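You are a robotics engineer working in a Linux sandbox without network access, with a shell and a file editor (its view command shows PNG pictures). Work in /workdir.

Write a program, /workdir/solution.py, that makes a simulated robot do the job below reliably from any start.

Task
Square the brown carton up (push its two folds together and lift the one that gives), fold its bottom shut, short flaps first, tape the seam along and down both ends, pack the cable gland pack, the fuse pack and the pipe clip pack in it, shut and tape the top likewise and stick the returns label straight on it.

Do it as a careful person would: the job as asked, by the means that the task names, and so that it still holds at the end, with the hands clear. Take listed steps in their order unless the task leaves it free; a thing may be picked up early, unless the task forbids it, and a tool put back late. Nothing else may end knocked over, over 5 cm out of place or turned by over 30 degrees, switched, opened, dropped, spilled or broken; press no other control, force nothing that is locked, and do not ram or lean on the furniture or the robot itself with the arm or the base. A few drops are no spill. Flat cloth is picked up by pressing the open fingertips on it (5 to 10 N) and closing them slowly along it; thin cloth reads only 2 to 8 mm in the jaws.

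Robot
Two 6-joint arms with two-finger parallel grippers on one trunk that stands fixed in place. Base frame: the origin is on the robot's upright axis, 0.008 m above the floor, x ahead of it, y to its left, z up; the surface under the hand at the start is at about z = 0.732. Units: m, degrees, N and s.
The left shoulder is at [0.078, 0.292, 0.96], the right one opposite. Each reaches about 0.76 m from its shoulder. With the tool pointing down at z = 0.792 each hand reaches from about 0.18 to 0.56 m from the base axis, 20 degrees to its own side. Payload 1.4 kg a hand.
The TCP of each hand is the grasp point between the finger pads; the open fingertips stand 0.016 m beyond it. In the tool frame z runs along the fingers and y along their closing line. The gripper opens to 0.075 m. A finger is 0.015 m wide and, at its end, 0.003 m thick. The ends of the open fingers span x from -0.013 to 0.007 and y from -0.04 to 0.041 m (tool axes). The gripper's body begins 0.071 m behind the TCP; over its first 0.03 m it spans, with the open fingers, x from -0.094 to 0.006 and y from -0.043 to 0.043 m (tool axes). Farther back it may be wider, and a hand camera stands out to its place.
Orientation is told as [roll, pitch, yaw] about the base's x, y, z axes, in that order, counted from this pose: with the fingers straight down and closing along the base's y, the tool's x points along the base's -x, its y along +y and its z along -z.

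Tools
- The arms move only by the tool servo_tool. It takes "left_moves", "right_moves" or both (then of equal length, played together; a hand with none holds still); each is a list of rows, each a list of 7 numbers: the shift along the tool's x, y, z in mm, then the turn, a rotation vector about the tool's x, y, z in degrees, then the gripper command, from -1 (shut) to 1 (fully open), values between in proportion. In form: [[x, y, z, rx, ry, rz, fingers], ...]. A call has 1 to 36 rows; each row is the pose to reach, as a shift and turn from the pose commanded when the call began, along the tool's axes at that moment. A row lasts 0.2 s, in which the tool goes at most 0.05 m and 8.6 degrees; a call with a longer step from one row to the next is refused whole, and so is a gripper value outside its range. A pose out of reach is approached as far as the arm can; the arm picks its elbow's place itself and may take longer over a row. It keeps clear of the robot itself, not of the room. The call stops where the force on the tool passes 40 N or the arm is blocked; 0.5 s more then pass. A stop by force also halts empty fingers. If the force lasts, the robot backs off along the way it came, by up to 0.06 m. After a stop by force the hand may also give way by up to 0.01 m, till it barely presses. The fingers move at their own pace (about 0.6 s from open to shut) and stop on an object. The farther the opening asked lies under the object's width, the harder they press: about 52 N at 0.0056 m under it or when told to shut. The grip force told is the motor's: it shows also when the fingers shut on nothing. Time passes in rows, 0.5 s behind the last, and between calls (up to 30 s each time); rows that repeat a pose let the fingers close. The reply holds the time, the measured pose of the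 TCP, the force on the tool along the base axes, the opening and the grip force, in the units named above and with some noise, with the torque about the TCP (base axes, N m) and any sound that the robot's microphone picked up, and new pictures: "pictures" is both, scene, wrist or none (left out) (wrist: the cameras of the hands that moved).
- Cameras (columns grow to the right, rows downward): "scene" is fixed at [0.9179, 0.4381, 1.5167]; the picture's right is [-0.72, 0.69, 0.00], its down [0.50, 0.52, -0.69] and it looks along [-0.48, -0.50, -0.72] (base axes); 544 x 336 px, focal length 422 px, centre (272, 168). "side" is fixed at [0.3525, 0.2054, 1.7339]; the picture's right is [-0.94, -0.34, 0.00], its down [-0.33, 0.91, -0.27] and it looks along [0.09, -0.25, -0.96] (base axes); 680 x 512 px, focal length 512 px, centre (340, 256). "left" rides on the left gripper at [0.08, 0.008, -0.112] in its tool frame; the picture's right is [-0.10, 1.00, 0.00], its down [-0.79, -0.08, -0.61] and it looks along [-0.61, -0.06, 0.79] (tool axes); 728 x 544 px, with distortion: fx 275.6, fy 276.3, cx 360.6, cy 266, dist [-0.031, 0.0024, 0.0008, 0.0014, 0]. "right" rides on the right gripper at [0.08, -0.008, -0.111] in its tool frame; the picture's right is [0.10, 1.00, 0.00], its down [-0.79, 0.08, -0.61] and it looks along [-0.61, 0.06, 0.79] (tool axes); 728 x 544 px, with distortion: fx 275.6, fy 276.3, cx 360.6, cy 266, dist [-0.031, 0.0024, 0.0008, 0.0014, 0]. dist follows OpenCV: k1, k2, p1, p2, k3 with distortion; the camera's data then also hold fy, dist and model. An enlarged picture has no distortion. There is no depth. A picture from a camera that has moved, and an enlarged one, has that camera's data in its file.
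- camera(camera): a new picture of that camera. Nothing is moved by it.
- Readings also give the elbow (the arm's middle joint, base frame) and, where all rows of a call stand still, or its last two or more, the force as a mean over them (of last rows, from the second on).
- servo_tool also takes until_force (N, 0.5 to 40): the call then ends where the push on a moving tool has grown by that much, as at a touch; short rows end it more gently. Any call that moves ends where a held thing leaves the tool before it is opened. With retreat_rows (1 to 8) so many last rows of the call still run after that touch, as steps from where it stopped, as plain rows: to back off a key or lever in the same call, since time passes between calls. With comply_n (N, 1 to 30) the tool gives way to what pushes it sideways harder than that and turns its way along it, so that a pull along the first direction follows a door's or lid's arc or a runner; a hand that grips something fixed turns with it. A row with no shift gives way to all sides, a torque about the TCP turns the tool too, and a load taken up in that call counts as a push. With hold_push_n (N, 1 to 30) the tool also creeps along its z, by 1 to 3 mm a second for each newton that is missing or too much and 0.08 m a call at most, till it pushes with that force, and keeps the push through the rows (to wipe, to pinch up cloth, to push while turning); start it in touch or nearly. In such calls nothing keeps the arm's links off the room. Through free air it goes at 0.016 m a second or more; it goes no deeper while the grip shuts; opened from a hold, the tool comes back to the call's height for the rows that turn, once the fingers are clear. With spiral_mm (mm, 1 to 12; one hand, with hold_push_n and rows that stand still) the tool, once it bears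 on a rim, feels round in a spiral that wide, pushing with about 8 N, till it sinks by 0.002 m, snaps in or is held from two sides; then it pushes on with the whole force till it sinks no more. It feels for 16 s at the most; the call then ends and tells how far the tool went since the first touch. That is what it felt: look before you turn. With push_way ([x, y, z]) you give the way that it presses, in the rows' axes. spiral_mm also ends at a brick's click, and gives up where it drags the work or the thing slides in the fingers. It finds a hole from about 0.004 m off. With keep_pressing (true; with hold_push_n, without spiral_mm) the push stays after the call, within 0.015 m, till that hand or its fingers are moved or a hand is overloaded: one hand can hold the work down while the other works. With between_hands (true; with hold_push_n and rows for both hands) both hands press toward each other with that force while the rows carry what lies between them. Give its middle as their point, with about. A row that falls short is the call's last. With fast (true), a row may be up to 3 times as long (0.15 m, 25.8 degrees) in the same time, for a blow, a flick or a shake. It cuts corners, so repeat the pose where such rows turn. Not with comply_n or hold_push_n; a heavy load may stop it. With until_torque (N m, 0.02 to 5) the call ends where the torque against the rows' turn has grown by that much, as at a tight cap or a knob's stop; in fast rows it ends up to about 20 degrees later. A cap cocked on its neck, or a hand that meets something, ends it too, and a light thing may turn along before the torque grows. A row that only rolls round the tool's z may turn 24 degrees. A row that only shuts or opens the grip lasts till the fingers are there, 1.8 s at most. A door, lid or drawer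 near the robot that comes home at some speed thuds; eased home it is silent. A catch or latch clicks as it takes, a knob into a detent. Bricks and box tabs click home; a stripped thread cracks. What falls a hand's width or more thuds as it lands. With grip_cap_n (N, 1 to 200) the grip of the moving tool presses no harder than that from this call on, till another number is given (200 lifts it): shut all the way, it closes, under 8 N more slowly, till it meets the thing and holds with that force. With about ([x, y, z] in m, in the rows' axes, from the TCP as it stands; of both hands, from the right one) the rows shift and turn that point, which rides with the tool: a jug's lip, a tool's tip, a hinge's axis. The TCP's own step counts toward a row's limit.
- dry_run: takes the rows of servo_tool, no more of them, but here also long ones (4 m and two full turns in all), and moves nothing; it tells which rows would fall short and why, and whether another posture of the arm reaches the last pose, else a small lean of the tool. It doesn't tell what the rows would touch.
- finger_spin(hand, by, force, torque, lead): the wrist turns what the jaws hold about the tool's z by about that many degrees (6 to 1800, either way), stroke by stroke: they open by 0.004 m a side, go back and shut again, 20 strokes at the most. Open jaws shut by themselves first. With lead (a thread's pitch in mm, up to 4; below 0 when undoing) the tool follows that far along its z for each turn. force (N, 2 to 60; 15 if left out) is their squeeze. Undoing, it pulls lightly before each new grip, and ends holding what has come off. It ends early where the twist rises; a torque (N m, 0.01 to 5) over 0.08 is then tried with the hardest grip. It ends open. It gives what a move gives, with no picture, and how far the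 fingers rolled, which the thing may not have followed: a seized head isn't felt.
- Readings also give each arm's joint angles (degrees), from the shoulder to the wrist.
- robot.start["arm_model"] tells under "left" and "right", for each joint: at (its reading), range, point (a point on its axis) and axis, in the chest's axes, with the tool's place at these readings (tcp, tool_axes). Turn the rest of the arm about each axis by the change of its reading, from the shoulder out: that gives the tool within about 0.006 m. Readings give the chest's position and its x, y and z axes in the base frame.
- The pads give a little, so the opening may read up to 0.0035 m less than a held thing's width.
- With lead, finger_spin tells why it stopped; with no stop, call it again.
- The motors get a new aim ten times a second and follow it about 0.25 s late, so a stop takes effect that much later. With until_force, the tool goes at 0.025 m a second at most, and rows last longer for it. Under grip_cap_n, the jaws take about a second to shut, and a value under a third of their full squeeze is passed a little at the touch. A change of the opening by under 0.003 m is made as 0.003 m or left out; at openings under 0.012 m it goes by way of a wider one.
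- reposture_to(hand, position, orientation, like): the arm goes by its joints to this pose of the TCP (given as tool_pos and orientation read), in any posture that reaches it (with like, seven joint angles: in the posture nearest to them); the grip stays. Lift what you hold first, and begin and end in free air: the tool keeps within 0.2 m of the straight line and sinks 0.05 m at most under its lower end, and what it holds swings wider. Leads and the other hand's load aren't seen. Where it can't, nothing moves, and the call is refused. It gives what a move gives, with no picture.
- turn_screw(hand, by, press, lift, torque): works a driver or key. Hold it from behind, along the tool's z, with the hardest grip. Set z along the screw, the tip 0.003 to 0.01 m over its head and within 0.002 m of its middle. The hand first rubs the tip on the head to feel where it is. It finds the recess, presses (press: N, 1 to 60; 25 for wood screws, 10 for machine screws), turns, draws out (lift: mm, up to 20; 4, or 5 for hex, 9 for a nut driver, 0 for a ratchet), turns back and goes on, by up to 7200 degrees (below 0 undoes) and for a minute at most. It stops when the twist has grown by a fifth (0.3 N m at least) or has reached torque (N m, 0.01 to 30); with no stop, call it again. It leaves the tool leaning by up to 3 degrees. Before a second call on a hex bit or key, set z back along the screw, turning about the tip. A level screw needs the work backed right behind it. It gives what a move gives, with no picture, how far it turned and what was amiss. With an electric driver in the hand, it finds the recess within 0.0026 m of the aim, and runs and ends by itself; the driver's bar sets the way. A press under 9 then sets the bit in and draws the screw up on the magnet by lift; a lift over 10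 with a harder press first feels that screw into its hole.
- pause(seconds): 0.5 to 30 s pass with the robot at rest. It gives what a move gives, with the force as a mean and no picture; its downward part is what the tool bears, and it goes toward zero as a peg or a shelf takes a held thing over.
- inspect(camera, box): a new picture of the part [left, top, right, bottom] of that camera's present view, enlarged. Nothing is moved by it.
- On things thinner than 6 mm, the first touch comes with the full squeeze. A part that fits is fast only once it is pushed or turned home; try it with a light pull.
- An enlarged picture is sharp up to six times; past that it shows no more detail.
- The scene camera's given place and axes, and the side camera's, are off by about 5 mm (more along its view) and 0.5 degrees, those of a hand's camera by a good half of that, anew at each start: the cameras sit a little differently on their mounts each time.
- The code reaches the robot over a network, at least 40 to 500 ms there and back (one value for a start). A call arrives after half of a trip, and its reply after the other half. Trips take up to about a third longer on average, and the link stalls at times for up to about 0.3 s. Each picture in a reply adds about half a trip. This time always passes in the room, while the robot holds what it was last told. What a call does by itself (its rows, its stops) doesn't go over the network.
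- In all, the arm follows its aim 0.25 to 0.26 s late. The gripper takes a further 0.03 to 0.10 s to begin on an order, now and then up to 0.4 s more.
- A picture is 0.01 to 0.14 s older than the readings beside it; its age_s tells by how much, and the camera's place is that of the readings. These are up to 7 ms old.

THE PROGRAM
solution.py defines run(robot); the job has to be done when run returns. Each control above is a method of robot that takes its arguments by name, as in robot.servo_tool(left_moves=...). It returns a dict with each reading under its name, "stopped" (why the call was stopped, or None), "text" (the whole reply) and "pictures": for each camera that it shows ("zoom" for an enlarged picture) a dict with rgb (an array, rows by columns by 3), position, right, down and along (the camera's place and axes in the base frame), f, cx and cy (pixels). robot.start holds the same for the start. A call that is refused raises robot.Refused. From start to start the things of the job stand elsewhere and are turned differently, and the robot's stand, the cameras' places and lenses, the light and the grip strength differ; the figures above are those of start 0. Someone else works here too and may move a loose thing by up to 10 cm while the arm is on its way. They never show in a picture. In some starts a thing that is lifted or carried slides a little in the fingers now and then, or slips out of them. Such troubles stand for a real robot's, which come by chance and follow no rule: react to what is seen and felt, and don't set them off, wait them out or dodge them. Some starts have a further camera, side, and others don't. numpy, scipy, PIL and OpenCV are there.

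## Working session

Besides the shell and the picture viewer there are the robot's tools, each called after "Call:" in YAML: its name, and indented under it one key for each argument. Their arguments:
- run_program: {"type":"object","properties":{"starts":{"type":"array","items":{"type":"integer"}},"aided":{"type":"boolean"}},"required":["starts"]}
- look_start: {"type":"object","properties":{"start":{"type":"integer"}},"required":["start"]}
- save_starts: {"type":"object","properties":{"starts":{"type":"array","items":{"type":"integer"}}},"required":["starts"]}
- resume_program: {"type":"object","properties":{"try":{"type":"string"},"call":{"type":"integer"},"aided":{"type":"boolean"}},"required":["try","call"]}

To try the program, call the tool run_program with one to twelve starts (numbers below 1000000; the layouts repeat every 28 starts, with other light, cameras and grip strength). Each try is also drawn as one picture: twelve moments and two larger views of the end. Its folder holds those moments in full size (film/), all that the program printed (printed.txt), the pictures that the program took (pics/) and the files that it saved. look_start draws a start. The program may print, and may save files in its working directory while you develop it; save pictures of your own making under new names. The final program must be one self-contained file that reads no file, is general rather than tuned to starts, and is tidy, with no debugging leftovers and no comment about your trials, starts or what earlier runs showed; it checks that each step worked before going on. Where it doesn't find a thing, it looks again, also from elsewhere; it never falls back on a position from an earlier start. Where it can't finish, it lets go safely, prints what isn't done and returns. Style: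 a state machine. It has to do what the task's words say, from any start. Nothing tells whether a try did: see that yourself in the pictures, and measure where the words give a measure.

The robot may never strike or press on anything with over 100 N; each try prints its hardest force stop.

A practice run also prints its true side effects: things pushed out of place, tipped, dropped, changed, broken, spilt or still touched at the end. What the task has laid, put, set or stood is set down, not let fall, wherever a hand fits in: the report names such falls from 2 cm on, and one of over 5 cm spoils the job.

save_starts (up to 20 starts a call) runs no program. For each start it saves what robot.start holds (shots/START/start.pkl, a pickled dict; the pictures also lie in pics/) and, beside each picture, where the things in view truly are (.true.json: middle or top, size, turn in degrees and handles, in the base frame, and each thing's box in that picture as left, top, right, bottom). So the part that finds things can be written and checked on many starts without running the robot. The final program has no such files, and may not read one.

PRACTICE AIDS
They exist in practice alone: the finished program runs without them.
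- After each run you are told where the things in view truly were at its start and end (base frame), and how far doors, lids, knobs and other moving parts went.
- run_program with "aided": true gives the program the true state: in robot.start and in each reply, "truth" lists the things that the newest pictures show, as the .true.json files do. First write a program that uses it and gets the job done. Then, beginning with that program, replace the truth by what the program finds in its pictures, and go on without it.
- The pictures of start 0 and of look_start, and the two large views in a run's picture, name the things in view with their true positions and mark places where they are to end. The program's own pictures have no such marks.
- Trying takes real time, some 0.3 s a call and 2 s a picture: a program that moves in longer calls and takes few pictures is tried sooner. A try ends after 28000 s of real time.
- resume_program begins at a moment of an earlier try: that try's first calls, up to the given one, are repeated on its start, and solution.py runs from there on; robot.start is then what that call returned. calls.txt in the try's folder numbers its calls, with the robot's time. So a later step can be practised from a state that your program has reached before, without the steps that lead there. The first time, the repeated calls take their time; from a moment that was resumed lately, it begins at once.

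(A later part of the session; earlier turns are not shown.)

Call:
run_program:
  starts: [95,96,97,100,103,105,107,108]
  aided: true

```text
start 95: the program ran to its end; ended at 1090 s after 666 calls; force stops 0; side effects: none; picture: runs/144_start95/film.png
truly, at the start (base frame, m): brown carton middle [0.489, -0.015, 0.742], turned -92.0 degrees; cable gland pack middle [0.418, 0.203, 0.76], turned 3.0 degrees; brown carton inside top [0.444, -0.014, 0.819], turned -92.0 degrees; fuse pack middle [0.545, 0.378, 0.75], turned -25.0 degrees; pipe clip pack middle [0.405, 0.321, 0.759], turned 40.0 degrees; returns label middle [0.631, 0.227, 0.816], turned -91.0 degrees; brown carton front bottom flap middle [0.4, -0.012, 0.742], turned to 0.0 degrees (shut 90.0, open 0.0); brown carton left bottom flap middle [0.405, 0.022, 0.749], turned to 0.0 degrees (shut 90.0, open 0.0); brown carton back bottom flap middle [0.395, -0.162, 0.751], turned to 0.0 degrees (shut 90.0, open 0.0); brown carton right bottom flap middle [0.398, -0.198, 0.745], turned to -0.0 degrees (shut 90.0, open 0.0); brown carton left wall middle [0.49, 0.02, 0.749], turned to 2.0 degrees (shut 90.0, open 0.0); brown carton back wall middle [0.484, -0.165, 0.751], turned to 178.0 degrees (shut 90.0, open 0.0); brown carton right wall middle [0.483, -0.2, 0.745], turned to 2.0 degrees (shut 90.0, open 0.0); brown carton left top flap middle [0.575, 0.017, 0.749], turned to 0.0 degrees (shut 90.0, open 0.0); brown carton front top flap middle [0.578, -0.018, 0.742], turned to 0.0 degrees (shut 90.0, open 0.0); brown carton back top flap middle [0.573, -0.168, 0.751], turned to 0.0 degrees (shut 90.0, open 0.0)
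truly, at the end (base frame, m): brown carton middle [0.49, -0.03, 0.793], turned -42.0 degrees; cable gland pack middle [0.496, -0.089, 0.768], turned -47.0 degrees; brown carton inside top [0.438, -0.087, 0.748], turned -42.0 degrees; fuse pack middle [0.477, -0.125, 0.797], turned -44.0 degrees; pipe clip pack middle [0.449, -0.139, 0.767], turned -44.0 degrees; returns label middle [0.465, -0.063, 0.845], turned -132.0 degrees; brown carton back top flap middle [0.416, -0.119, 0.843], turned to 90.2 degrees (shut 90.0, open 0.0); brown carton back wall middle [0.39, -0.147, 0.793], turned to 92.1 degrees (shut 90.0, open 0.0); brown carton right top flap middle [0.494, -0.139, 0.84], turned to 90.0 degrees (shut 90.0, open 0.0); brown carton left top flap middle [0.386, -0.038, 0.84], turned to 90.0 degrees (shut 90.0, open 0.0); brown carton front top flap middle [0.464, -0.059, 0.843], turned to 90.3 degrees (shut 90.0, open 0.0); brown carton right wall middle [0.523, -0.164, 0.793], turned to 87.9 degrees (shut 90.0, open 0.0); brown carton back bottom flap middle [0.416, -0.119, 0.742], turned to 90.0 degrees (shut 90.0, open 0.0); blue tape gun middle [0.483, -0.438, 0.769], turned 5.0 degrees; brown carton left wall middle [0.357, -0.014, 0.793], turned to 87.9 degrees (shut 90.0, open 0.0); brown carton left bottom flap middle [0.386, -0.038, 0.746], turned to 89.7 degrees (shut 90.0, open 0.0)
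truly, parts that move: brown carton front bottom flap turns from 90 (shut) to 0 (open) degrees: 0 at the start, 0 to 90.3 on the way, 90 at the end; brown carton left bottom flap turns from 90 (shut) to 0 (open) degrees: 0 at the start, 0 to 120.2 on the way, 89.7 at the end; brown carton back bottom flap turns from 90 (shut) to 0 (open) degrees: 0 at the start, -7.6 to 90.3 on the way, 90 at the end; brown carton right bottom flap turns from 90 (shut) to 0 (open) degrees: -0 at the start, -0 to 114.8 on the way, 89.7 at the end; brown carton left wall turns from 90 (shut) to 0 (open) degrees: 2 at the start, 2 to 135 on the way, 87.9 at the end; brown carton back wall turns from 90 (shut) to 0 (open) degrees: 178 at the start, 45 to 178 on the way, 92.1 at the end; brown carton right wall turns from 90 (shut) to 0 (open) degrees: 2 at the start, 2 to 135 on the way, 87.9 at the end; brown carton left top flap turns from 90 (shut) to 0 (open) degrees: 0 at the start, 0 to 119.1 on the way, 90 at the end

start 96: the program ran to its end; ended at 937 s after 686 calls; force stops 0; side effects: none; picture: runs/144_start96/film.png
truly, at the start (base frame, m): brown carton middle [0.357, -0.014, 0.744], turned -67.0 degrees; cable gland pack middle [0.298, 0.248, 0.763], turned 95.0 degrees; brown carton inside top [0.316, -0.031, 0.821], turned -67.0 degrees; fuse pack middle [0.416, 0.208, 0.753], turned -52.0 degrees; pipe clip pack middle [0.425, 0.462, 0.762], turned -160.0 degrees; returns label middle [0.526, 0.287, 0.818], turned -100.0 degrees; brown carton left bottom flap middle [0.265, -0.015, 0.751], turned to 0.0 degrees (shut 90.0, open 0.0); brown carton front bottom flap middle [0.275, -0.049, 0.744], turned to 0.0 degrees (shut 90.0,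 open 0.0); brown carton left wall middle [0.343, 0.018, 0.751], turned to 2.0 degrees (shut 90.0, open 0.0); brown carton back bottom flap middle [0.333, -0.187, 0.753], turned to 0.0 degrees (shut 90.0, open 0.0); brown carton left top flap middle [0.422, 0.051, 0.751], turned to 0.0 degrees (shut 90.0, open 0.0); brown carton front top flap middle [0.439, 0.02, 0.744], turned to 0.0 degrees (shut 90.0, open 0.0); brown carton back wall middle [0.415, -0.153, 0.753], turned to 178.0 degrees (shut 90.0, open 0.0); brown carton back top flap middle [0.497, -0.118, 0.753], turned to 0.0 degrees (shut 90.0, open 0.0)
truly, at the end (base frame, m): brown carton middle [0.487, -0.03, 0.795], turned -44.0 degrees; cable gland pack middle [0.495, -0.092, 0.77], turned 132.0 degrees; brown carton inside top [0.434, -0.086, 0.75], turned -44.0 degrees; fuse pack middle [0.472, -0.12, 0.799], turned -45.0 degrees; pipe clip pack middle [0.445, -0.141, 0.769], turned 138.0 degrees; returns label middle [0.46, -0.07, 0.847], turned -135.0 degrees; brown carton back top flap middle [0.411, -0.117, 0.846], turned to 90.2 degrees (shut 90.0, open 0.0); brown carton back wall middle [0.385, -0.145, 0.795], turned to 92.0 degrees (shut 90.0, open 0.0); brown carton right top flap middle [0.488, -0.139, 0.842], turned to 90.0 degrees (shut 90.0, open 0.0); brown carton left top flap middle [0.384, -0.035, 0.842], turned to 90.0 degrees (shut 90.0, open 0.0); brown carton front top flap middle [0.461, -0.058, 0.845], turned to 90.3 degrees (shut 90.0, open 0.0); brown carton right wall middle [0.517, -0.165, 0.795], turned to 88.0 degrees (shut 90.0, open 0.0); label feeder middle [0.552, 0.283, 0.78], turned -100.0 degrees; brown carton back bottom flap middle [0.411, -0.117, 0.744],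 turned to 90.0 degrees (shut 90.0, open 0.0); brown carton left wall middle [0.355, -0.01, 0.795], turned to 88.0 degrees (shut 90.0, open 0.0); brown carton left bottom flap middle [0.384, -0.035, 0.748], turned to 89.7 degrees (shut 90.0, open 0.0)
truly, parts that move: brown carton left bottom flap turns from 90 (shut) to 0 (open) degrees: 0 at the start, 0 to 117.6 on the way, 89.7 at the end; brown carton front bottom flap turns from 90 (shut) to 0 (open) degrees: 0 at the start, -2 to 90.3 on the way, 90 at the end; brown carton left wall turns from 90 (shut) to 0 (open) degrees: 2 at the start, 2 to 135 on the way, 88 at the end; brown carton back bottom flap turns from 90 (shut) to 0 (open) degrees: 0 at the start, -8.1 to 90.3 on the way, 90 at the end; brown carton left top flap turns from 90 (shut) to 0 (open) degrees: 0 at the start, 0 to 114.7 on the way, 90 at the end; brown carton front top flap turns from 90 (shut) to 0 (open) degrees: 0 at the start, -8.4 to 90.3 on the way, 90.3 at the end; brown carton back wall turns from 90 (shut) to 0 (open) degrees: 178 at the start, 45 to 178 on the way, 92 at the end; brown carton back top flap turns from 90 (shut) to 0 (open) degrees: 0 at the start, -1 to 90.3 on the way, 90.2 at the end

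start 97: the program ran to its end; ended at 1226 s after 695 calls; force stops 0; side effects: none; picture: runs/144_start97/film.png
truly, at the start (base frame, m): brown carton middle [0.429, -0.075, 0.741], turned -61.0 degrees; cable gland pack middle [0.307, 0.175, 0.759], turned 91.0 degrees; brown carton inside top [0.39, -0.096, 0.817], turned -61.0 degrees; fuse pack middle [0.428, 0.125, 0.749], turned -146.0 degrees; pipe clip pack middle [0.431, 0.262, 0.758], turned -95.0 degrees; returns label middle [0.575, 0.196, 0.814], turned -78.0 degrees; brown carton left bottom flap middle [0.338, -0.085, 0.747], turned to 0.0 degrees (shut 90.0, open 0.0); brown carton front bottom flap middle [0.352, -0.118, 0.741], turned to 0.0 degrees (shut 90.0, open 0.0); brown carton left wall middle [0.412, -0.044, 0.747], turned to 2.0 degrees (shut 90.0, open 0.0); brown carton back bottom flap middle [0.424, -0.249, 0.75], turned to 0.0 degrees (shut 90.0, open 0.0); label feeder middle [0.601, 0.201, 0.776], turned -78.0 degrees; brown carton left top flap middle [0.487, -0.003, 0.747], turned to 0.0 degrees (shut 90.0, open 0.0); brown carton back wall middle [0.502, -0.206, 0.75], turned to 178.0 degrees (shut 90.0, open 0.0); brown carton right bottom flap middle [0.445, -0.278, 0.743], turned to -0.0 degrees (shut 90.0, open 0.0); brown carton front top flap middle [0.507, -0.032, 0.741], turned to 0.0 degrees (shut 90.0, open 0.0); brown carton right wall middle [0.519, -0.237, 0.743], turned to 2.0 degrees (shut 90.0, open 0.0)
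truly, at the end (base frame, m): brown carton middle [0.49, -0.036, 0.791], turned -43.0 degrees; cable gland pack middle [0.5, -0.094, 0.766], turned 133.0 degrees; brown carton inside top [0.437, -0.092, 0.747], turned -43.0 degrees; fuse pack middle [0.476, -0.128, 0.795], turned 136.0 degrees; pipe clip pack middle [0.452, -0.147, 0.765], turned -41.0 degrees; returns label middle [0.465, -0.067, 0.844], turned -133.0 degrees; brown carton back top flap middle [0.415, -0.123, 0.842], turned to 90.2 degrees (shut 90.0, open 0.0); brown carton back wall middle [0.388, -0.151, 0.791], turned to 92.1 degrees (shut 90.0, open 0.0); brown carton right top flap middle [0.492, -0.145, 0.838], turned to 90.0 degrees (shut 90.0, open 0.0); brown carton left top flap middle [0.386, -0.042, 0.838], turned to 90.0 degrees (shut 90.0, open 0.0); brown carton front top flap middle [0.464, -0.063, 0.842], turned to 90.3 degrees (shut 90.0, open 0.0); brown carton right wall middle [0.521, -0.17, 0.791], turned to 87.9 degrees (shut 90.0, open 0.0); brown carton back bottom flap middle [0.415, -0.123, 0.741], turned to 90.0 degrees (shut 90.0, open 0.0); brown carton left wall middle [0.357, -0.017, 0.791], turned to 87.9 degrees (shut 90.0, open 0.0); brown carton left bottom flap middle [0.386, -0.042, 0.744], turned to 89.7 degrees (shut 90.0, open 0.0); brown carton front bottom flap middle [0.464, -0.063, 0.741], turned to 90.0 degrees (shut 90.0, open 0.0)
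truly, parts that move: brown carton left bottom flap turns from 90 (shut) to 0 (open) degrees: 0 at the start, 0 to 113.3 on the way, 89.7 at the end; brown carton front bottom flap turns from 90 (shut) to 0 (open) degrees: 0 at the start, -3.6 to 90.3 on the way, 90 at the end; brown carton left wall turns from 90 (shut) to 0 (open) degrees: 2 at the start, 2 to 135 on the way, 87.9 at the end; brown carton back bottom flap turns from 90 (shut) to 0 (open) degrees: 0 at the start, -6.9 to 90.3 on the way, 90 at the end; brown carton left top flap turns from 90 (shut) to 0 (open) degrees: 0 at the start, 0 to 114.8 on the way, 90 at the end; brown carton back wall turns from 90 (shut) to 0 (open) degrees: 178 at the start, 45 to 178 on the way, 92.1 at the end; brown carton right bottom flap turns from 90 (shut) to 0 (open) degrees: -0 at the start, -0 to 118 on the way, 89.7 at the end; brown carton front top flap turns from 90 (shut) to 0 (open) degrees: 0 at the start, -9.2 to 90.3 on the way, 90.3 at the end

start 100: the program ran to its end; ended at 1079 s after 731 calls; force stops 0; side effects: none; picture: runs/144_start100/film.png
truly, at the start (base frame, m): brown carton middle [0.505, -0.146, 0.741], turned -111.0 degrees; cable gland pack middle [0.361, 0.223, 0.76], turned -94.0 degrees; brown carton inside top [0.463, -0.13, 0.818], turned -111.0 degrees; fuse pack middle [0.491, 0.052, 0.75], turned -177.0 degrees; pipe clip pack middle [0.499, 0.215, 0.759], turned 175.0 degrees; returns label middle [0.615, 0.075, 0.815], turned -99.0 degrees; brown carton front bottom flap middle [0.422, -0.114, 0.741], turned to 0.0 degrees (shut 90.0, open 0.0); brown carton back bottom flap middle [0.368, -0.254, 0.751], turned to 0.0 degrees (shut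 90.0, open 0.0); brown carton left bottom flap middle [0.438, -0.083, 0.748], turned to 0.0 degrees (shut 90.0, open 0.0); brown carton right bottom flap middle [0.359, -0.288, 0.744], turned to -0.0 degrees (shut 90.0, open 0.0); brown carton back wall middle [0.451, -0.286, 0.751], turned to 178.0 degrees (shut 90.0, open 0.0); brown carton left wall middle [0.517, -0.113, 0.748], turned to 2.0 degrees (shut 90.0, open 0.0); brown carton right wall middle [0.438, -0.319, 0.744], turned to 2.0 degrees (shut 90.0, open 0.0); brown carton left top flap middle [0.597, -0.144, 0.748], turned to 0.0 degrees (shut 90.0, open 0.0); brown carton front top flap middle [0.588, -0.178, 0.741], turned to 0.0 degrees (shut 90.0, open 0.0); brown carton back top flap middle [0.534, -0.318, 0.751], turned to 0.0 degrees (shut 90.0, open 0.0)
truly, at the end (base frame, m): brown carton middle [0.488, -0.043, 0.792], turned -43.0 degrees; cable gland pack middle [0.497, -0.104, 0.767], turned -48.0 degrees; brown carton inside top [0.436, -0.099, 0.747], turned -43.0 degrees; fuse pack middle [0.473, -0.135, 0.796], turned 136.0 degrees; pipe clip pack middle [0.448, -0.154, 0.766], turned 138.0 degrees; returns label middle [0.463, -0.076, 0.845], turned -132.0 degrees; brown carton back top flap middle [0.413, -0.13, 0.843], turned to 90.2 degrees (shut 90.0, open 0.0); brown carton back wall middle [0.387, -0.158, 0.792], turned to 92.1 degrees (shut 90.0, open 0.0); brown carton right top flap middle [0.491, -0.152, 0.839], turned to 90.0 degrees (shut 90.0, open 0.0); brown carton left top flap middle [0.385, -0.049, 0.839], turned to 90.0 degrees (shut 90.0, open 0.0); brown carton front top flap middle [0.462, -0.071, 0.843], turned to 90.3 degrees (shut 90.0, open 0.0); brown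 carton right wall middle [0.519, -0.177, 0.792], turned to 87.9 degrees (shut 90.0, open 0.0); brown carton back bottom flap middle [0.413, -0.13, 0.741], turned to 90.0 degrees (shut 90.0, open 0.0); brown carton left wall middle [0.356, -0.024, 0.792], turned to 87.9 degrees (shut 90.0, open 0.0); brown carton left bottom flap middle [0.385, -0.049, 0.745], turned to 89.7 degrees (shut 90.0, open 0.0); brown carton front bottom flap middle [0.462, -0.071, 0.741], turned to 90.0 degrees (shut 90.0, open 0.0)
truly, parts that move: brown carton front bottom flap turns from 90 (shut) to 0 (open) degrees: 0 at the start, 0 to 90.3 on the way, 90 at the end; brown carton back bottom flap turns from 90 (shut) to 0 (open) degrees: 0 at the start, -8.3 to 90.3 on the way, 90 at the end; brown carton left bottom flap turns from 90 (shut) to 0 (open) degrees: 0 at the start, 0 to 114.8 on the way, 89.7 at the end; brown carton right bottom flap turns from 90 (shut) to 0 (open) degrees: -0 at the start, -0 to 119.5 on the way, 89.7 at the end; brown carton back wall turns from 90 (shut) to 0 (open) degrees: 178 at the start, 45 to 178 on the way, 92.1 at the end; brown carton left wall turns from 90 (shut) to 0 (open) degrees: 2 at the start, 2 to 135 on the way, 87.9 at the end; brown carton right wall turns from 90 (shut) to 0 (open) degrees: 2 at the start, 2 to 135 on the way, 87.9 at the end; brown carton left top flap turns from 90 (shut) to 0 (open) degrees: 0 at the start, 0 to 115.3 on the way, 90 at the end

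start 103: the program ran to its end; ended at 1072 s after 725 calls; force stops 0; side effects: none; picture: runs/144_start103/film.png
truly, at the start (base frame, m): brown carton middle [0.483, -0.108, 0.74], turned -93.0 degrees; cable gland pack middle [0.333, 0.147, 0.758], turned -81.0 degrees; brown carton inside top [0.438, -0.106, 0.816], turned -93.0 degrees; fuse pack middle [0.45, 0.123, 0.748], turned -141.0 degrees; pipe clip pack middle [0.387, 0.307, 0.757], turned -129.0 degrees; returns label middle [0.557, 0.201, 0.813], turned -91.0 degrees; brown carton left bottom flap middle [0.399, -0.069, 0.746], turned to 0.0 degrees (shut 90.0, open 0.0); brown carton front bottom flap middle [0.394, -0.104, 0.74], turned to 0.0 degrees (shut 90.0, open 0.0); brown carton left wall middle [0.484, -0.073, 0.746], turned to 2.0 degrees (shut 90.0, open 0.0); brown carton back bottom flap middle [0.387, -0.254, 0.749], turned to 0.0 degrees (shut 90.0, open 0.0); brown carton back wall middle [0.476, -0.258, 0.749], turned to 178.0 degrees (shut 90.0, open 0.0); brown carton left top flap middle [0.569, -0.077, 0.746], turned to 0.0 degrees (shut 90.0, open 0.0); brown carton front top flap middle [0.571, -0.112, 0.74], turned to 0.0 degrees (shut 90.0, open 0.0); brown carton back top flap middle [0.565, -0.262, 0.749], turned to 0.0 degrees (shut 90.0, open 0.0); leaflet middle [0.727, -0.123, 0.871], turned -87.0 degrees; label feeder middle [0.583, 0.2, 0.775], turned -91.0 degrees
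truly, at the end (base frame, m): brown carton middle [0.481, -0.038, 0.79], turned -43.0 degrees; cable gland pack middle [0.488, -0.097, 0.765], turned -49.0 degrees; brown carton inside top [0.428, -0.094, 0.746], turned -43.0 degrees; fuse pack middle [0.468, -0.131, 0.794], turned 135.0 degrees; pipe clip pack middle [0.443, -0.149, 0.764], turned 138.0 degrees; returns label middle [0.45, -0.066, 0.843], turned -133.0 degrees; brown carton back top flap middle [0.406, -0.126, 0.841], turned to 90.2 degrees (shut 90.0, open 0.0); brown carton back wall middle [0.379, -0.153, 0.79], turned to 92.1 degrees (shut 90.0, open 0.0); brown carton right top flap middle [0.483, -0.147, 0.837], turned to 90.0 degrees (shut 90.0, open 0.0); brown carton left top flap middle [0.377, -0.044, 0.837], turned to 90.0 degrees (shut 90.0, open 0.0); brown carton front top flap middle [0.454, -0.066, 0.841], turned to 90.3 degrees (shut 90.0, open 0.0); brown carton right wall middle [0.512, -0.172, 0.79], turned to 87.9 degrees (shut 90.0, open 0.0); brown carton back bottom flap middle [0.406, -0.126, 0.74], turned to 90.0 degrees (shut 90.0, open 0.0); brown carton left wall middle [0.348, -0.019, 0.79], turned to 87.9 degrees (shut 90.0, open 0.0); brown carton left bottom flap middle [0.377, -0.044, 0.743], turned to 89.7 degrees (shut 90.0, open 0.0); label feeder middle [0.583, 0.2, 0.775], turned -91.0 degrees
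truly, parts that move: brown carton left bottom flap turns from 90 (shut) to 0 (open) degrees: 0 at the start, 0 to 114.4 on the way, 89.7 at the end; brown carton front bottom flap turns from 90 (shut) to 0 (open) degrees: 0 at the start, 0 to 90.3 on the way, 90 at the end; brown carton left wall turns from 90 (shut) to 0 (open) degrees: 2 at the start, 2 to 135 on the way, 87.9 at the end; brown carton back bottom flap turns from 90 (shut) to 0 (open) degrees: 0 at the start, -8.7 to 90.3 on the way, 90 at the end; brown carton back wall turns from 90 (shut) to 0 (open) degrees: 178 at the start, 45 to 178 on the way, 92.1 at the end; brown carton left top flap turns from 90 (shut) to 0 (open) degrees: 0 at the start, 0 to 117.6 on the way, 90 at the end; brown carton front top flap turns from 90 (shut) to 0 (open) degrees: 0 at the start, -7.8 to 90.3 on the way, 90.3 at the end; brown carton back top flap turns from 90 (shut) to 0 (open) degrees: 0 at the start, -0.3 to 90.3 on the way, 90.2 at the end

start 105: the program ran to its end; ended at 1135 s after 774 calls; force stops 0; side effects: none; picture: runs/144_start105/film.png
truly, at the start (base frame, m): brown carton middle [0.396, -0.005, 0.733], turned -69.0 degrees; cable gland pack middle [0.306, 0.358, 0.752], turned -68.0 degrees; brown carton inside top [0.354, -0.021, 0.81], turned -69.0 degrees; fuse pack middle [0.484, 0.485, 0.742], turned -54.0 degrees; pipe clip pack middle [0.546, 0.209, 0.751], turned 132.0 degrees; returns label middle [0.544, 0.347, 0.807], turned -82.0 degrees; brown carton left bottom flap middle [0.304, -0.003, 0.74], turned to 0.0 degrees (shut 90.0, open 0.0); brown carton front bottom flap middle [0.313, -0.037, 0.733], turned to 0.0 degrees (shut 90.0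, open 0.0); brown carton left wall middle [0.383, 0.028, 0.74], turned to 2.0 degrees (shut 90.0, open 0.0); brown carton back bottom flap middle [0.368, -0.177, 0.743], turned to 0.0 degrees (shut 90.0, open 0.0); brown carton left top flap middle [0.462, 0.058, 0.74], turned to 0.0 degrees (shut 90.0, open 0.0); brown carton back wall middle [0.45, -0.145, 0.743], turned to 178.0 degrees (shut 90.0, open 0.0); brown carton front top flap middle [0.479, 0.027, 0.733], turned to 0.0 degrees (shut 90.0, open 0.0); brown carton right bottom flap middle [0.384, -0.208, 0.736], turned to -0.0 degrees (shut 90.0, open 0.0); brown carton right wall middle [0.463, -0.178, 0.736], turned to 2.0 degrees (shut 90.0, open 0.0); brown carton back top flap middle [0.533, -0.113, 0.743], turned to 0.0 degrees (shut 90.0, open 0.0)
truly, at the end (base frame, m): brown carton middle [0.497, -0.029, 0.784], turned -43.0 degrees; cable gland pack middle [0.506, -0.086, 0.759], turned -49.0 degrees; brown carton inside top [0.445, -0.085, 0.739], turned -43.0 degrees; fuse pack middle [0.485, -0.121, 0.788], turned -45.0 degrees; pipe clip pack middle [0.455, -0.14, 0.758], turned 137.0 degrees; returns label middle [0.467, -0.06, 0.837], turned -134.0 degrees; brown carton back top flap middle [0.422, -0.117, 0.835], turned to 90.2 degrees (shut 90.0, open 0.0); brown carton back wall middle [0.396, -0.144, 0.784], turned to 92.1 degrees (shut 90.0, open 0.0); brown carton right top flap middle [0.499, -0.138, 0.831], turned to 90.0 degrees (shut 90.0, open 0.0); brown carton left top flap middle [0.394, -0.035, 0.831], turned to 90.0 degrees (shut 90.0, open 0.0); brown carton front top flap middle [0.471, -0.057, 0.835], turned to 90.3 degrees (shut 90.0, open 0.0); brown carton right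 wall middle [0.528, -0.163, 0.784], turned to 87.9 degrees (shut 90.0, open 0.0); brown carton back bottom flap middle [0.422, -0.117, 0.733], turned to 90.0 degrees (shut 90.0, open 0.0); label feeder middle [0.569, 0.351, 0.769], turned -82.0 degrees; brown carton left wall middle [0.365, -0.01, 0.784], turned to 87.9 degrees (shut 90.0, open 0.0); brown carton left bottom flap middle [0.394, -0.035, 0.737], turned to 89.7 degrees (shut 90.0, open 0.0)
truly, parts that move: brown carton left bottom flap turns from 90 (shut) to 0 (open) degrees: 0 at the start, 0 to 116 on the way, 89.7 at the end; brown carton front bottom flap turns from 90 (shut) to 0 (open) degrees: 0 at the start, -2.3 to 90.3 on the way, 90 at the end; brown carton left wall turns from 90 (shut) to 0 (open) degrees: 2 at the start, 2 to 135 on the way, 87.9 at the end; brown carton back bottom flap turns from 90 (shut) to 0 (open) degrees: 0 at the start, -16.3 to 90.3 on the way, 90 at the end; brown carton left top flap turns from 90 (shut) to 0 (open) degrees: 0 at the start, 0 to 119.3 on the way, 90 at the end; brown carton back wall turns from 90 (shut) to 0 (open) degrees: 178 at the start, 45 to 178 on the way, 92.1 at the end; brown carton front top flap turns from 90 (shut) to 0 (open) degrees: 0 at the start, -8.2 to 90.3 on the way, 90.3 at the end; brown carton right bottom flap turns from 90 (shut) to 0 (open) degrees: -0 at the start, -0 to 114.5 on the way, 89.7 at the end

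start 107: the program ran to its end; ended at 1018 s after 695 calls; force stops 0; side effects: none; picture: runs/144_start107/film.png
truly, at the start (base frame, m): cable gland pack middle [0.324, 0.29, 0.762], turned -86.0 degrees; brown carton inside top [0.493, 0.095, 0.82], turned -111.0 degrees; fuse pack middle [0.514, 0.427, 0.752], turned 118.0 degrees; pipe clip pack middle [0.372, 0.435, 0.761], turned -1.0 degrees; returns label middle [0.554, 0.307, 0.817], turned -88.0 degrees; brown carton back bottom flap middle [0.398, -0.029, 0.753], turned to 0.0 degrees (shut 90.0, open 0.0); brown carton right bottom flap middle [0.389, -0.063, 0.746], turned to -0.0 degrees (shut 90.0, open 0.0); brown carton back wall middle [0.481, -0.061, 0.753], turned to 178.0 degrees (shut 90.0, open 0.0); brown carton front bottom flap middle [0.452, 0.111, 0.744], turned to 0.0 degrees (shut 90.0, open 0.0); brown carton left bottom flap middle [0.468, 0.142, 0.75], turned to 0.0 degrees (shut 90.0, open 0.0); brown carton left wall middle [0.547, 0.111, 0.75], turned to 2.0 degrees (shut 90.0, open 0.0); brown carton back top flap middle [0.564, -0.093, 0.753], turned to 0.0 degrees (shut 90.0, open 0.0); brown carton front top flap middle [0.618, 0.047, 0.744], turned to 0.0 degrees (shut 90.0, open 0.0); brown carton left top flap middle [0.627, 0.081, 0.75], turned to 0.0 degrees (shut 90.0, open 0.0)
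truly, at the end (base frame, m): brown carton middle [0.487, -0.036, 0.794], turned -42.0 degrees; cable gland pack middle [0.497, -0.098, 0.769], turned -45.0 degrees; brown carton inside top [0.435, -0.093, 0.75], turned -42.0 degrees; fuse pack middle [0.475, -0.128, 0.798], turned 136.0 degrees; pipe clip pack middle [0.446, -0.148, 0.768], turned -39.0 degrees; returns label middle [0.459, -0.071, 0.847], turned -133.0 degrees; brown carton back top flap middle [0.413, -0.125, 0.845], turned to 90.2 degrees (shut 90.0, open 0.0); brown carton back wall middle [0.388, -0.153, 0.794], turned to 92.1 degrees (shut 90.0, open 0.0); brown carton right top flap middle [0.491, -0.145, 0.841], turned to 90.0 degrees (shut 90.0, open 0.0); brown carton left top flap middle [0.384, -0.044, 0.841], turned to 90.0 degrees (shut 90.0, open 0.0); brown carton front top flap middle [0.461, -0.065, 0.845], turned to 90.3 degrees (shut 90.0, open 0.0); blue tape gun middle [0.481, -0.4, 0.771], turned 12.0 degrees; brown carton right wall middle [0.52, -0.17, 0.794], turned to 87.9 degrees (shut 90.0, open 0.0); brown carton back bottom flap middle [0.413, -0.125, 0.744], turned to 90.0 degrees (shut 90.0, open 0.0); brown carton left wall middle [0.355, -0.02, 0.794], turned to 87.9 degrees (shut 90.0, open 0.0); label feeder middle [0.58, 0.308, 0.779], turned -88.0 degrees
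truly, parts that move: brown carton back bottom flap turns from 90 (shut) to 0 (open) degrees: 0 at the start, -8.8 to 90.3 on the way, 90 at the end; brown carton right bottom flap turns from 90 (shut) to 0 (open) degrees: -0 at the start, -0 to 114.1 on the way, 89.8 at the end; brown carton back wall turns from 90 (shut) to 0 (open) degrees: 178 at the start, 45 to 178 on the way, 92.1 at the end; brown carton front bottom flap turns from 90 (shut) to 0 (open) degrees: 0 at the start, 0 to 90.3 on the way, 90 at the end; brown carton left bottom flap turns from 90 (shut) to 0 (open) degrees: 0 at the start, 0 to 118.9 on the way, 89.7 at the end; brown carton left wall turns from 90 (shut) to 0 (open) degrees: 2 at the start, 2 to 135 on the way, 87.9 at the end; brown carton back top flap turns from 90 (shut) to 0 (open) degrees: 0 at the start, 0 to 90.3 on the way, 90.2 at the end; brown carton front top flap turns from 90 (shut) to 0 (open) degrees: 0 at the start, -8.1 to 90.3 on the way, 90.3 at the end

start 108: the program ran to its end; ended at 973 s after 733 calls; force stops 0; side effects: none; picture: runs/144_start108/film.png
truly, at the start (base frame, m): brown carton middle [0.454, -0.152, 0.743], turned -105.0 degrees; cable gland pack middle [0.396, 0.11, 0.762], turned 42.0 degrees; brown carton inside top [0.411, -0.141, 0.82], turned -105.0 degrees; fuse pack middle [0.518, 0.082, 0.752], turned -155.0 degrees; pipe clip pack middle [0.602, 0.24, 0.761], turned 135.0 degrees; returns label middle [0.697, 0.076, 0.817], turned -109.0 degrees; brown carton left bottom flap middle [0.38, -0.097, 0.75], turned to 0.0 degrees (shut 90.0, open 0.0); brown carton front bottom flap middle [0.368, -0.13, 0.743], turned to 0.0 degrees (shut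 90.0, open 0.0); brown carton back bottom flap middle [0.33, -0.275, 0.752], turned to 0.0 degrees (shut 90.0, open 0.0); brown carton left wall middle [0.463, -0.118, 0.75], turned to 2.0 degrees (shut 90.0, open 0.0); brown carton right bottom flap middle [0.324, -0.31, 0.746], turned to -0.0 degrees (shut 90.0, open 0.0); brown carton back wall middle [0.415, -0.297, 0.752], turned to 178.0 degrees (shut 90.0, open 0.0); brown carton right wall middle [0.406, -0.331, 0.746], turned to 2.0 degrees (shut 90.0, open 0.0); brown carton left top flap middle [0.545, -0.14, 0.75], turned to 0.0 degrees (shut 90.0, open 0.0); brown carton front top flap middle [0.54, -0.175, 0.743], turned to 0.0 degrees (shut 90.0, open 0.0); brown carton back top flap middle [0.501, -0.32, 0.752], turned to 0.0 degrees (shut 90.0, open 0.0)
truly, at the end (base frame, m): brown carton middle [0.492, -0.039, 0.794], turned -43.0 degrees; cable gland pack middle [0.503, -0.103, 0.769], turned -46.0 degrees; brown carton inside top [0.439, -0.095, 0.749], turned -43.0 degrees; fuse pack middle [0.479, -0.133, 0.798], turned 135.0 degrees; pipe clip pack middle [0.452, -0.151, 0.768], turned 138.0 degrees; returns label middle [0.465, -0.069, 0.847], turned -134.0 degrees; brown carton back top flap middle [0.417, -0.127, 0.845], turned to 90.2 degrees (shut 90.0, open 0.0); brown carton back wall middle [0.39, -0.154, 0.794], turned to 92.0 degrees (shut 90.0, open 0.0); brown carton right top flap middle [0.494, -0.148, 0.841], turned to 90.0 degrees (shut 90.0, open 0.0); brown carton left top flap middle [0.388, -0.045, 0.841], turned to 90.0 degrees (shut 90.0, open 0.0); brown carton front top flap middle [0.466, -0.067, 0.844], turned to 90.3 degrees (shut 90.0, open 0.0); brown carton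 right wall middle [0.523, -0.173, 0.794], turned to 88.0 degrees (shut 90.0, open 0.0); brown carton back bottom flap middle [0.417, -0.127, 0.743], turned to 90.0 degrees (shut 90.0, open 0.0); brown carton left wall middle [0.36, -0.02, 0.794], turned to 88.0 degrees (shut 90.0, open 0.0); brown carton left bottom flap middle [0.388, -0.045, 0.747], turned to 89.7 degrees (shut 90.0, open 0.0); blue tape gun middle [0.478, -0.526, 0.771], turned -20.0 degrees
truly, parts that move: brown carton left bottom flap turns from 90 (shut) to 0 (open) degrees: 0 at the start, 0 to 111.7 on the way, 89.7 at the end; brown carton front bottom flap turns from 90 (shut) to 0 (open) degrees: 0 at the start, 0 to 90.3 on the way, 90 at the end; brown carton back bottom flap turns from 90 (shut) to 0 (open) degrees: 0 at the start, -8.3 to 90.3 on the way, 90 at the end; brown carton left wall turns from 90 (shut) to 0 (open) degrees: 2 at the start, 2 to 135 on the way, 88 at the end; brown carton right bottom flap turns from 90 (shut) to 0 (open) degrees: -0 at the start, -0 to 117.7 on the way, 89.7 at the end; brown carton back wall turns from 90 (shut) to 0 (open) degrees: 178 at the start, 45 to 178 on the way, 92 at the end; brown carton right wall turns from 90 (shut) to 0 (open) degrees: 2 at the start, 2 to 135 on the way, 88 at the end; brown carton left top flap turns from 90 (shut) to 0 (open) degrees: 0 at the start, 0 to 114.6 on the way, 90 at the end
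```

```bash
cd /workdir; ./sm 144; ./rips 144
```

```text
100: turn@336 !SETBACK 349 the carton has slipped from between the hands [turn, lift_by_walls, lead] | END in check_label@721 731 1246s (1 events)
103: END in check_label@715 725 1275s (0 events)
105: square@65 !SETBACK 76 a finger has slipped off its fold [square, prise, squeeze] | square@93 !SETBACK 112 the carton has not opened [square, prise] | turn@367 !SETBACK 381 the carton has slipped from between the hands [turn, lift_by_walls, lead] | END in check_label@764 774 1318s (3 events)
107: END in check_label@685 695 1222s (0 events)
108: square@105 !reach 133 right [-21.  56.  45.  90.  37. -31.] | stand@137 !reach 138 right [-19.  47.  52.  89.  44. -27.] | END in check_label@723 733 1201s (2 events)
95: END in check_label@656 666 1277s (0 events)
96: END in check_label@676 686 1183s (0 events)
97: END in check_label@685 695 1340s (0 events)
144_100  s273:..RRR......R.RR f292:R.RRRRRRR.R.......RRR...<snap324> s597:..RRR......R.RR f616:RRRR.RRRRR.......RRR...<snap647>
144_103  s281:..RRR......R.RR f300:RRRRRRRRR.......RRR...<snap330> s591:..RRR......R.RR f610:RRRRRRRRR.......RRR...<snap640>
144_105  s307:..RRR......R.RR f326:RRRRRRRRR.......RRR...<snap356> s640:..RRR......R.RR f659:RRRRRRRRR.......RRR...<snap689>
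144_107  s259:..RRR......R.RR f278:RRRRRRRRR.......RRR...<snap308> s565:..RRR......R.RR f584:RRRRRRRRR.......RRR...<snap614>
144_108  s290:..RRR......R.RR f309:RRRRRR.RRR.......RRR...<snap340> s602:..RRR......R.RR f622:R.RRRRRRRR.......RRR...<snap653>
144_95  s236:..RRR......RRR f254:RRRRRRRRR.......RRR...<snap284> s535:..RRR......R.RR f555:RRRRRRRRR.......RRR...<snap585>
144_96  s244:..RRR......R.RR f263:RRRRRRRRR.......RR.R...<snap294> s552:..RRR......RRR f571:RRRRRRRRR......RRR...<snap600>
144_97  s264:..RRR......R.RR f283:RRRRRRRRR.......RRR...<snap313> s564:..RRR......R.RR f583:RRRRRRRRR.......RRR...<snap613>
```

```bash
cd /workdir && ls && wc -l core.py plan.py see.py room.py step*.py job*.py && cat mk.py
```

```text
cal.pkl
cal2.py
cal3.py
chk.py
core.py
da
dev.py
dry.py
drystub.py
e.py
ends.py
g.py
g1.py
g2.py
g3.py
holds.pkl
holds2.pkl
job0.py
job1.py
job2.py
job3.py
job4.py
job5.py
job9.py
last
last.sh
lay.pkl
lay.py
lay2.py
lay_old.pkl
ld.py
lg
log.pkl
log.txt
map1.py
map2.py
maps.py
meas.pkl
mk.py
mont.py
old
p1.py
pics
pk.py
plan.py
rg
rips
rl.py
room.py
runs
see.py
shots
show.sh
slips.py
sm
solution.py
start0
step1.py
step2.py
step3.py
step4.py
step5.py
sub.py
t.py
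t1.py
t2.py
t2b.py
t2c.py
t3.py
top.py
tr.py
v
viz.py
wm.py
works.pkl
x1.py
   484 core.py
   148 plan.py
   260 see.py
   313 room.py
   245 step1.py
   103 step2.py
    97 step3.py
    39 step4.py
    32 step5.py
   304 job0.py
   179 job1.py
    92 job2.py
   138 job3.py
    76 job4.py
    76 job5.py
   105 job9.py
  2691 total
"""mk.py [until=state,..] [try state[#k]] [as=state] [extra.py ..] | final"""
import sys,pickle,glob,re
def source():
    s=''.join(open(f).read() for f in ['core.py','plan.py','see.py','room.py']+sorted(glob.glob('step?.py'))+sorted(glob.glob('job?.py')))
    return s.replace('STEPS',re.findall(r'^class (\w+)',s.split('class Job(')[0],re.M)[-1])
def records(run):
    f=open('runs/'+run+'/log.pkl','rb')
    while True:
        try: yield pickle.load(f)
        except EOFError: return
if __name__=='__main__':
    A=sys.argv[1:]
    if A==['final']: open('solution.py','w').write(source()); sys.exit()
    kw=dict(a.split('=') for a in A if '=' in a); rest=[a for a in A if '=' not in a and not a.endswith('.py')]; res=None
    if rest:
        ns=[int(l.split()[1]) for l in open('runs/%s/log.txt'%rest[0]) if l.startswith('= ') and l.split()[2]==rest[1].split('#')[0]]
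        n=ns[int((rest[1]+'#0').split('#')[1])]; res={'n':n,'state':[b for k,m,b in records(rest[0]) if k=='state' and m==n and rest[1].split('#')[0].encode() in b][0],'as':kw.get('as')}; print('resume',rest[0],n)
        if 'at' in kw: res['n']=int(kw['at']); res['arms']=[b for k,m,b in records(rest[0]) if k=='move' and m<=res['n']][-1]
    open('solution.py','w').write(source()+'\nRESUME=%r\nUNTIL=%r\n'%(res,kw.get('until','').split(','))+''.join(open(f).read() for f in ['dev.py']+[a for a in A if a.endswith('.py')]))
```

```bash
cd /workdir && sed -n 1,200p core.py
```

```text
import re
from collections import Counter, namedtuple
from contextlib import suppress
from copy import copy
from itertools import cycle, product

import cv2
import numpy as np
from scipy.optimize import least_squares
from scipy.spatial.distance import cdist
from scipy.spatial.transform import Rotation

X, Y, Z = np.eye(3)
DOWN = np.diag([-1.0, 1.0, -1.0])


class Setback(Exception):
    """A step did not come out as it should."""


# ---------------------------------------------------------------- geometry

def unit(v):
    v = np.asarray(v, float)
    return v / np.linalg.norm(v)


def cross(a, b):
    a, b = np.asarray(a, float), np.asarray(b, float)
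    return a[..., [1, 2, 0]] * b[..., [2, 0, 1]] - a[..., [2, 0, 1]] * b[..., [1, 2, 0]]


def sin(deg):
    return np.sin(np.radians(deg))


def cos(deg):
    return np.cos(np.radians(deg))


def wrap(deg, period=360):
    return (deg + period / 2) % period - period / 2


def heading(v):
    return np.degrees(np.arctan2(v[1], v[0]))


def rot(axis, deg):
    x, y, z = unit(axis)
    K = np.array([[0, -z, y], [z, 0, -x], [-y, x, 0]])
    return np.eye(3) + sin(deg) * K + (1 - cos(deg)) * K @ K


def rotvec(R):
    return Rotation.from_matrix(R).as_rotvec(degrees=True)


def rpy(roll, pitch, yaw):
    return rot(Z, yaw) @ rot(Y, pitch) @ rot(X, roll) @ DOWN


def aim(z, x=None, y=None):
    """Axes whose z is given and whose x (or y) lies as near as it can to the one given."""
    z = unit(z)
    x = unit(cross(cross(z, x) if y is None else y, z))
    return np.column_stack([x, cross(z, x), z])


def pose(p=(0, 0, 0), R=None):
    T = np.eye(4)
    T[:3, 3] = p
    if R is not None:
        T[:3, :3] = R
    return T


def inv(T):
    return pose(-T[:3, :3].T @ T[:3, 3], T[:3, :3].T)


def app(T, p):
    return np.asarray(p, float) @ T[:3, :3].T + T[:3, 3]


def shifted(T, d):
    return pose(T[:3, 3] + d, T[:3, :3])


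def turned(T, point, axis, deg):
    R = rot(axis, deg)
    return pose(point - R @ point, R) @ T


def apart(A, B):
    """Distance and angle between two poses."""
    c = (np.trace(A[:3, :3].T @ B[:3, :3]) - 1) / 2
    return np.linalg.norm(A[:3, 3] - B[:3, 3]), np.degrees(np.arccos(np.clip(c, -1, 1)))


def blend(A, B, t):
    w = rotvec(A[:3, :3].T @ B[:3, :3])
    R = A[:3, :3] @ Rotation.from_rotvec(w * t, degrees=True).as_matrix()
    return pose(A[:3, 3] * (1 - t) + B[:3, 3] * t, R)


# ---------------------------------------------------------------- the arms

JOINT_LOW = np.array([-148, -88, 2, -88, 2, -118.0])
JOINT_HIGH = np.array([173, 118, 175, 88, 178, 118.0])
STIFFNESS = np.array([80, 80, 80, 10, 10, 10.0])        # N m per radian
DEAD_BAND = np.array([0.1, 0.6, 0.5, 0.6, 0.4, 0.3])    # degrees by which friction holds a joint back
LEAST_BEND = 12                                         # an elbow that is stretched straight may lock
MOST_TRIM = np.array([2, 2, 2, 7, 7, 7])
UPPER_ARM, FOREARM, WRIST_LINK, ELBOW_OFFSET = 0.264, 0.2522, 0.074, np.radians(13.76)
WRIST = np.array([-0.0441, 0, -0.1664])                 # in tool axes
TIP = np.array([0, 0, 0.016])
OPEN = 0.075


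def dot(a, b):
    return (a * b).sum(-1)


def ik(sign, T, least_bend=0):
    """Joint angles of the left (+1) or right (-1) arm for tool poses, and the reach left over."""
    x, z = T[..., :3, 0], T[..., :3, 2]
    W = T[..., :3, 3] + T[..., :3, :3] @ WRIST - [0.06, 0.3 * sign, 0.96]
    az = np.arctan2(W[..., 1], W[..., 0])
    out = np.multiply.outer(np.cos(az), X) + np.multiply.outer(np.sin(az), Y)
    phi = np.arctan2(dot(z, out), z[..., 2]) % (2 * np.pi)
    r = dot(W, out) - 0.02 - WRIST_LINK * np.sin(phi)
    h = W[..., 2] - WRIST_LINK * np.cos(phi)
    span = np.hypot(r, h)
    bend = np.arccos(np.clip((span ** 2 - UPPER_ARM ** 2 - FOREARM ** 2) / (2 * UPPER_ARM * FOREARM), -1, cos(least_bend)))
    q2 = np.arctan2(r, h) - np.arctan2(FOREARM * np.sin(bend), UPPER_ARM + FOREARM * np.cos(bend))
    q3 = bend + ELBOW_OFFSET
    q5 = np.pi / 2 + sign * np.arcsin(np.clip(cross(out, z)[..., 2], -1, 1))
    a5 = -np.cos(phi)[..., None] * out + np.multiply.outer(np.sin(phi), Z)
    q6 = sign * np.arctan2(dot(cross(a5, x), z), -dot(a5, x))
    return np.degrees(np.stack([-sign * az, q2, q3, phi - q2 - q3, q5, q6], -1)), UPPER_ARM + FOREARM - span


def fk(sign, q):
    """Tool poses for joint angles, with a point on and the direction of each joint's axis."""
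    q = np.moveaxis(np.radians(q), -1, 0)[..., None]
    out = np.cos(q[0]) * X - sign * np.sin(q[0]) * Y
    side = cross(Z, out)

    def lean(a):
        return np.sin(a) * out + np.cos(a) * Z

    base = np.array([0.06, 0.3 * sign, 0.96]) + 0 * out
    shoulder = base + 0.02 * out
    elbow = shoulder + UPPER_ARM * lean(q[1])
    cuff = elbow + FOREARM * lean(q[1] + q[2] - ELBOW_OFFSET)
    phi = q[1] + q[2] + q[3]
    wrist = cuff + WRIST_LINK * lean(phi)
    a5 = lean(phi - np.pi / 2)
    z = np.sin(q[4]) * lean(phi) - sign * np.cos(q[4]) * side
    x = sign * np.sin(q[5]) * cross(z, a5) - np.cos(q[5]) * a5
    T = np.zeros(x.shape[:-1] + (4, 4))
    T[..., :3, :] = np.stack([x, cross(z, x), z, wrist - WRIST[0] * x - WRIST[2] * z], -1)
    T[..., 3, 3] = 1
    return (T, np.stack([base, shoulder, elbow, cuff, wrist, wrist], -2),
            np.stack([0 * out - sign * Z, side, side, side, sign * a5, -sign * z], -2))


# Balls (x, y, z, radius; millimetres, tool axes) that enclose one finger and the rest of the hand.
FINGER_BALLS = np.array([(1, 1, 12, 5), (-3, 2, 0, 8), (-3, 4, -16, 9), (-18, 4, -18, 9), (-6, 10, -34, 12),
                         (-30, 10, -36, 12), (-8, 13, -55, 14), (-33, 13, -55, 14), (-58, 13, -55, 14),
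                         (-83, 13, -60, 14)]) / 1000
HAND_BALLS = np.array([(x, y, -75, 18) for x in (-9, -44, -79) for y in (-30, 0, 30)]
                      + [(-44, 0, z, 34) for z in (-105, -135, -165, -190)]
                      + [(x, 0, -122, 10) for x in (0, 20, 40, 60)] + [(87, 0, -122, 17), (-83, 0, -100, 20)]) / 1000


class Block:
    """An oriented box that the arms keep clear of."""

    def __init__(self, T, size, middle=(0, 0, 0)):
        self.T, self.half = T @ pose(middle), np.asarray(size, float) / 2

    def distance(self, points):
        d = np.abs((points - self.T[:3, 3]) @ self.T[:3, :3]) - self.half
        return np.linalg.norm(np.maximum(d, 0), axis=-1) + np.minimum(d.max(-1), 0)


class Balls:
    """Balls (x, y, z, radius) that an arm keeps clear of."""

    def __init__(self, balls):
        self.balls = balls

    def distance(self, points):
        parts = np.array_split(points.reshape(-1, 3), 1 + points.size // 15000)
        return np.concatenate([(cdist(part, self.balls[:, :3]) - self.balls[:, 3]).min(1) for part in parts]).reshape(points.shape[:-1])


TRUNK = [Block(pose((0.0, 0, 0.78)), (0.33, 0.86, 0.18)), Block(pose((-0.03, 0, 1.3)), (0.08, 0.08, 1.0)),
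```

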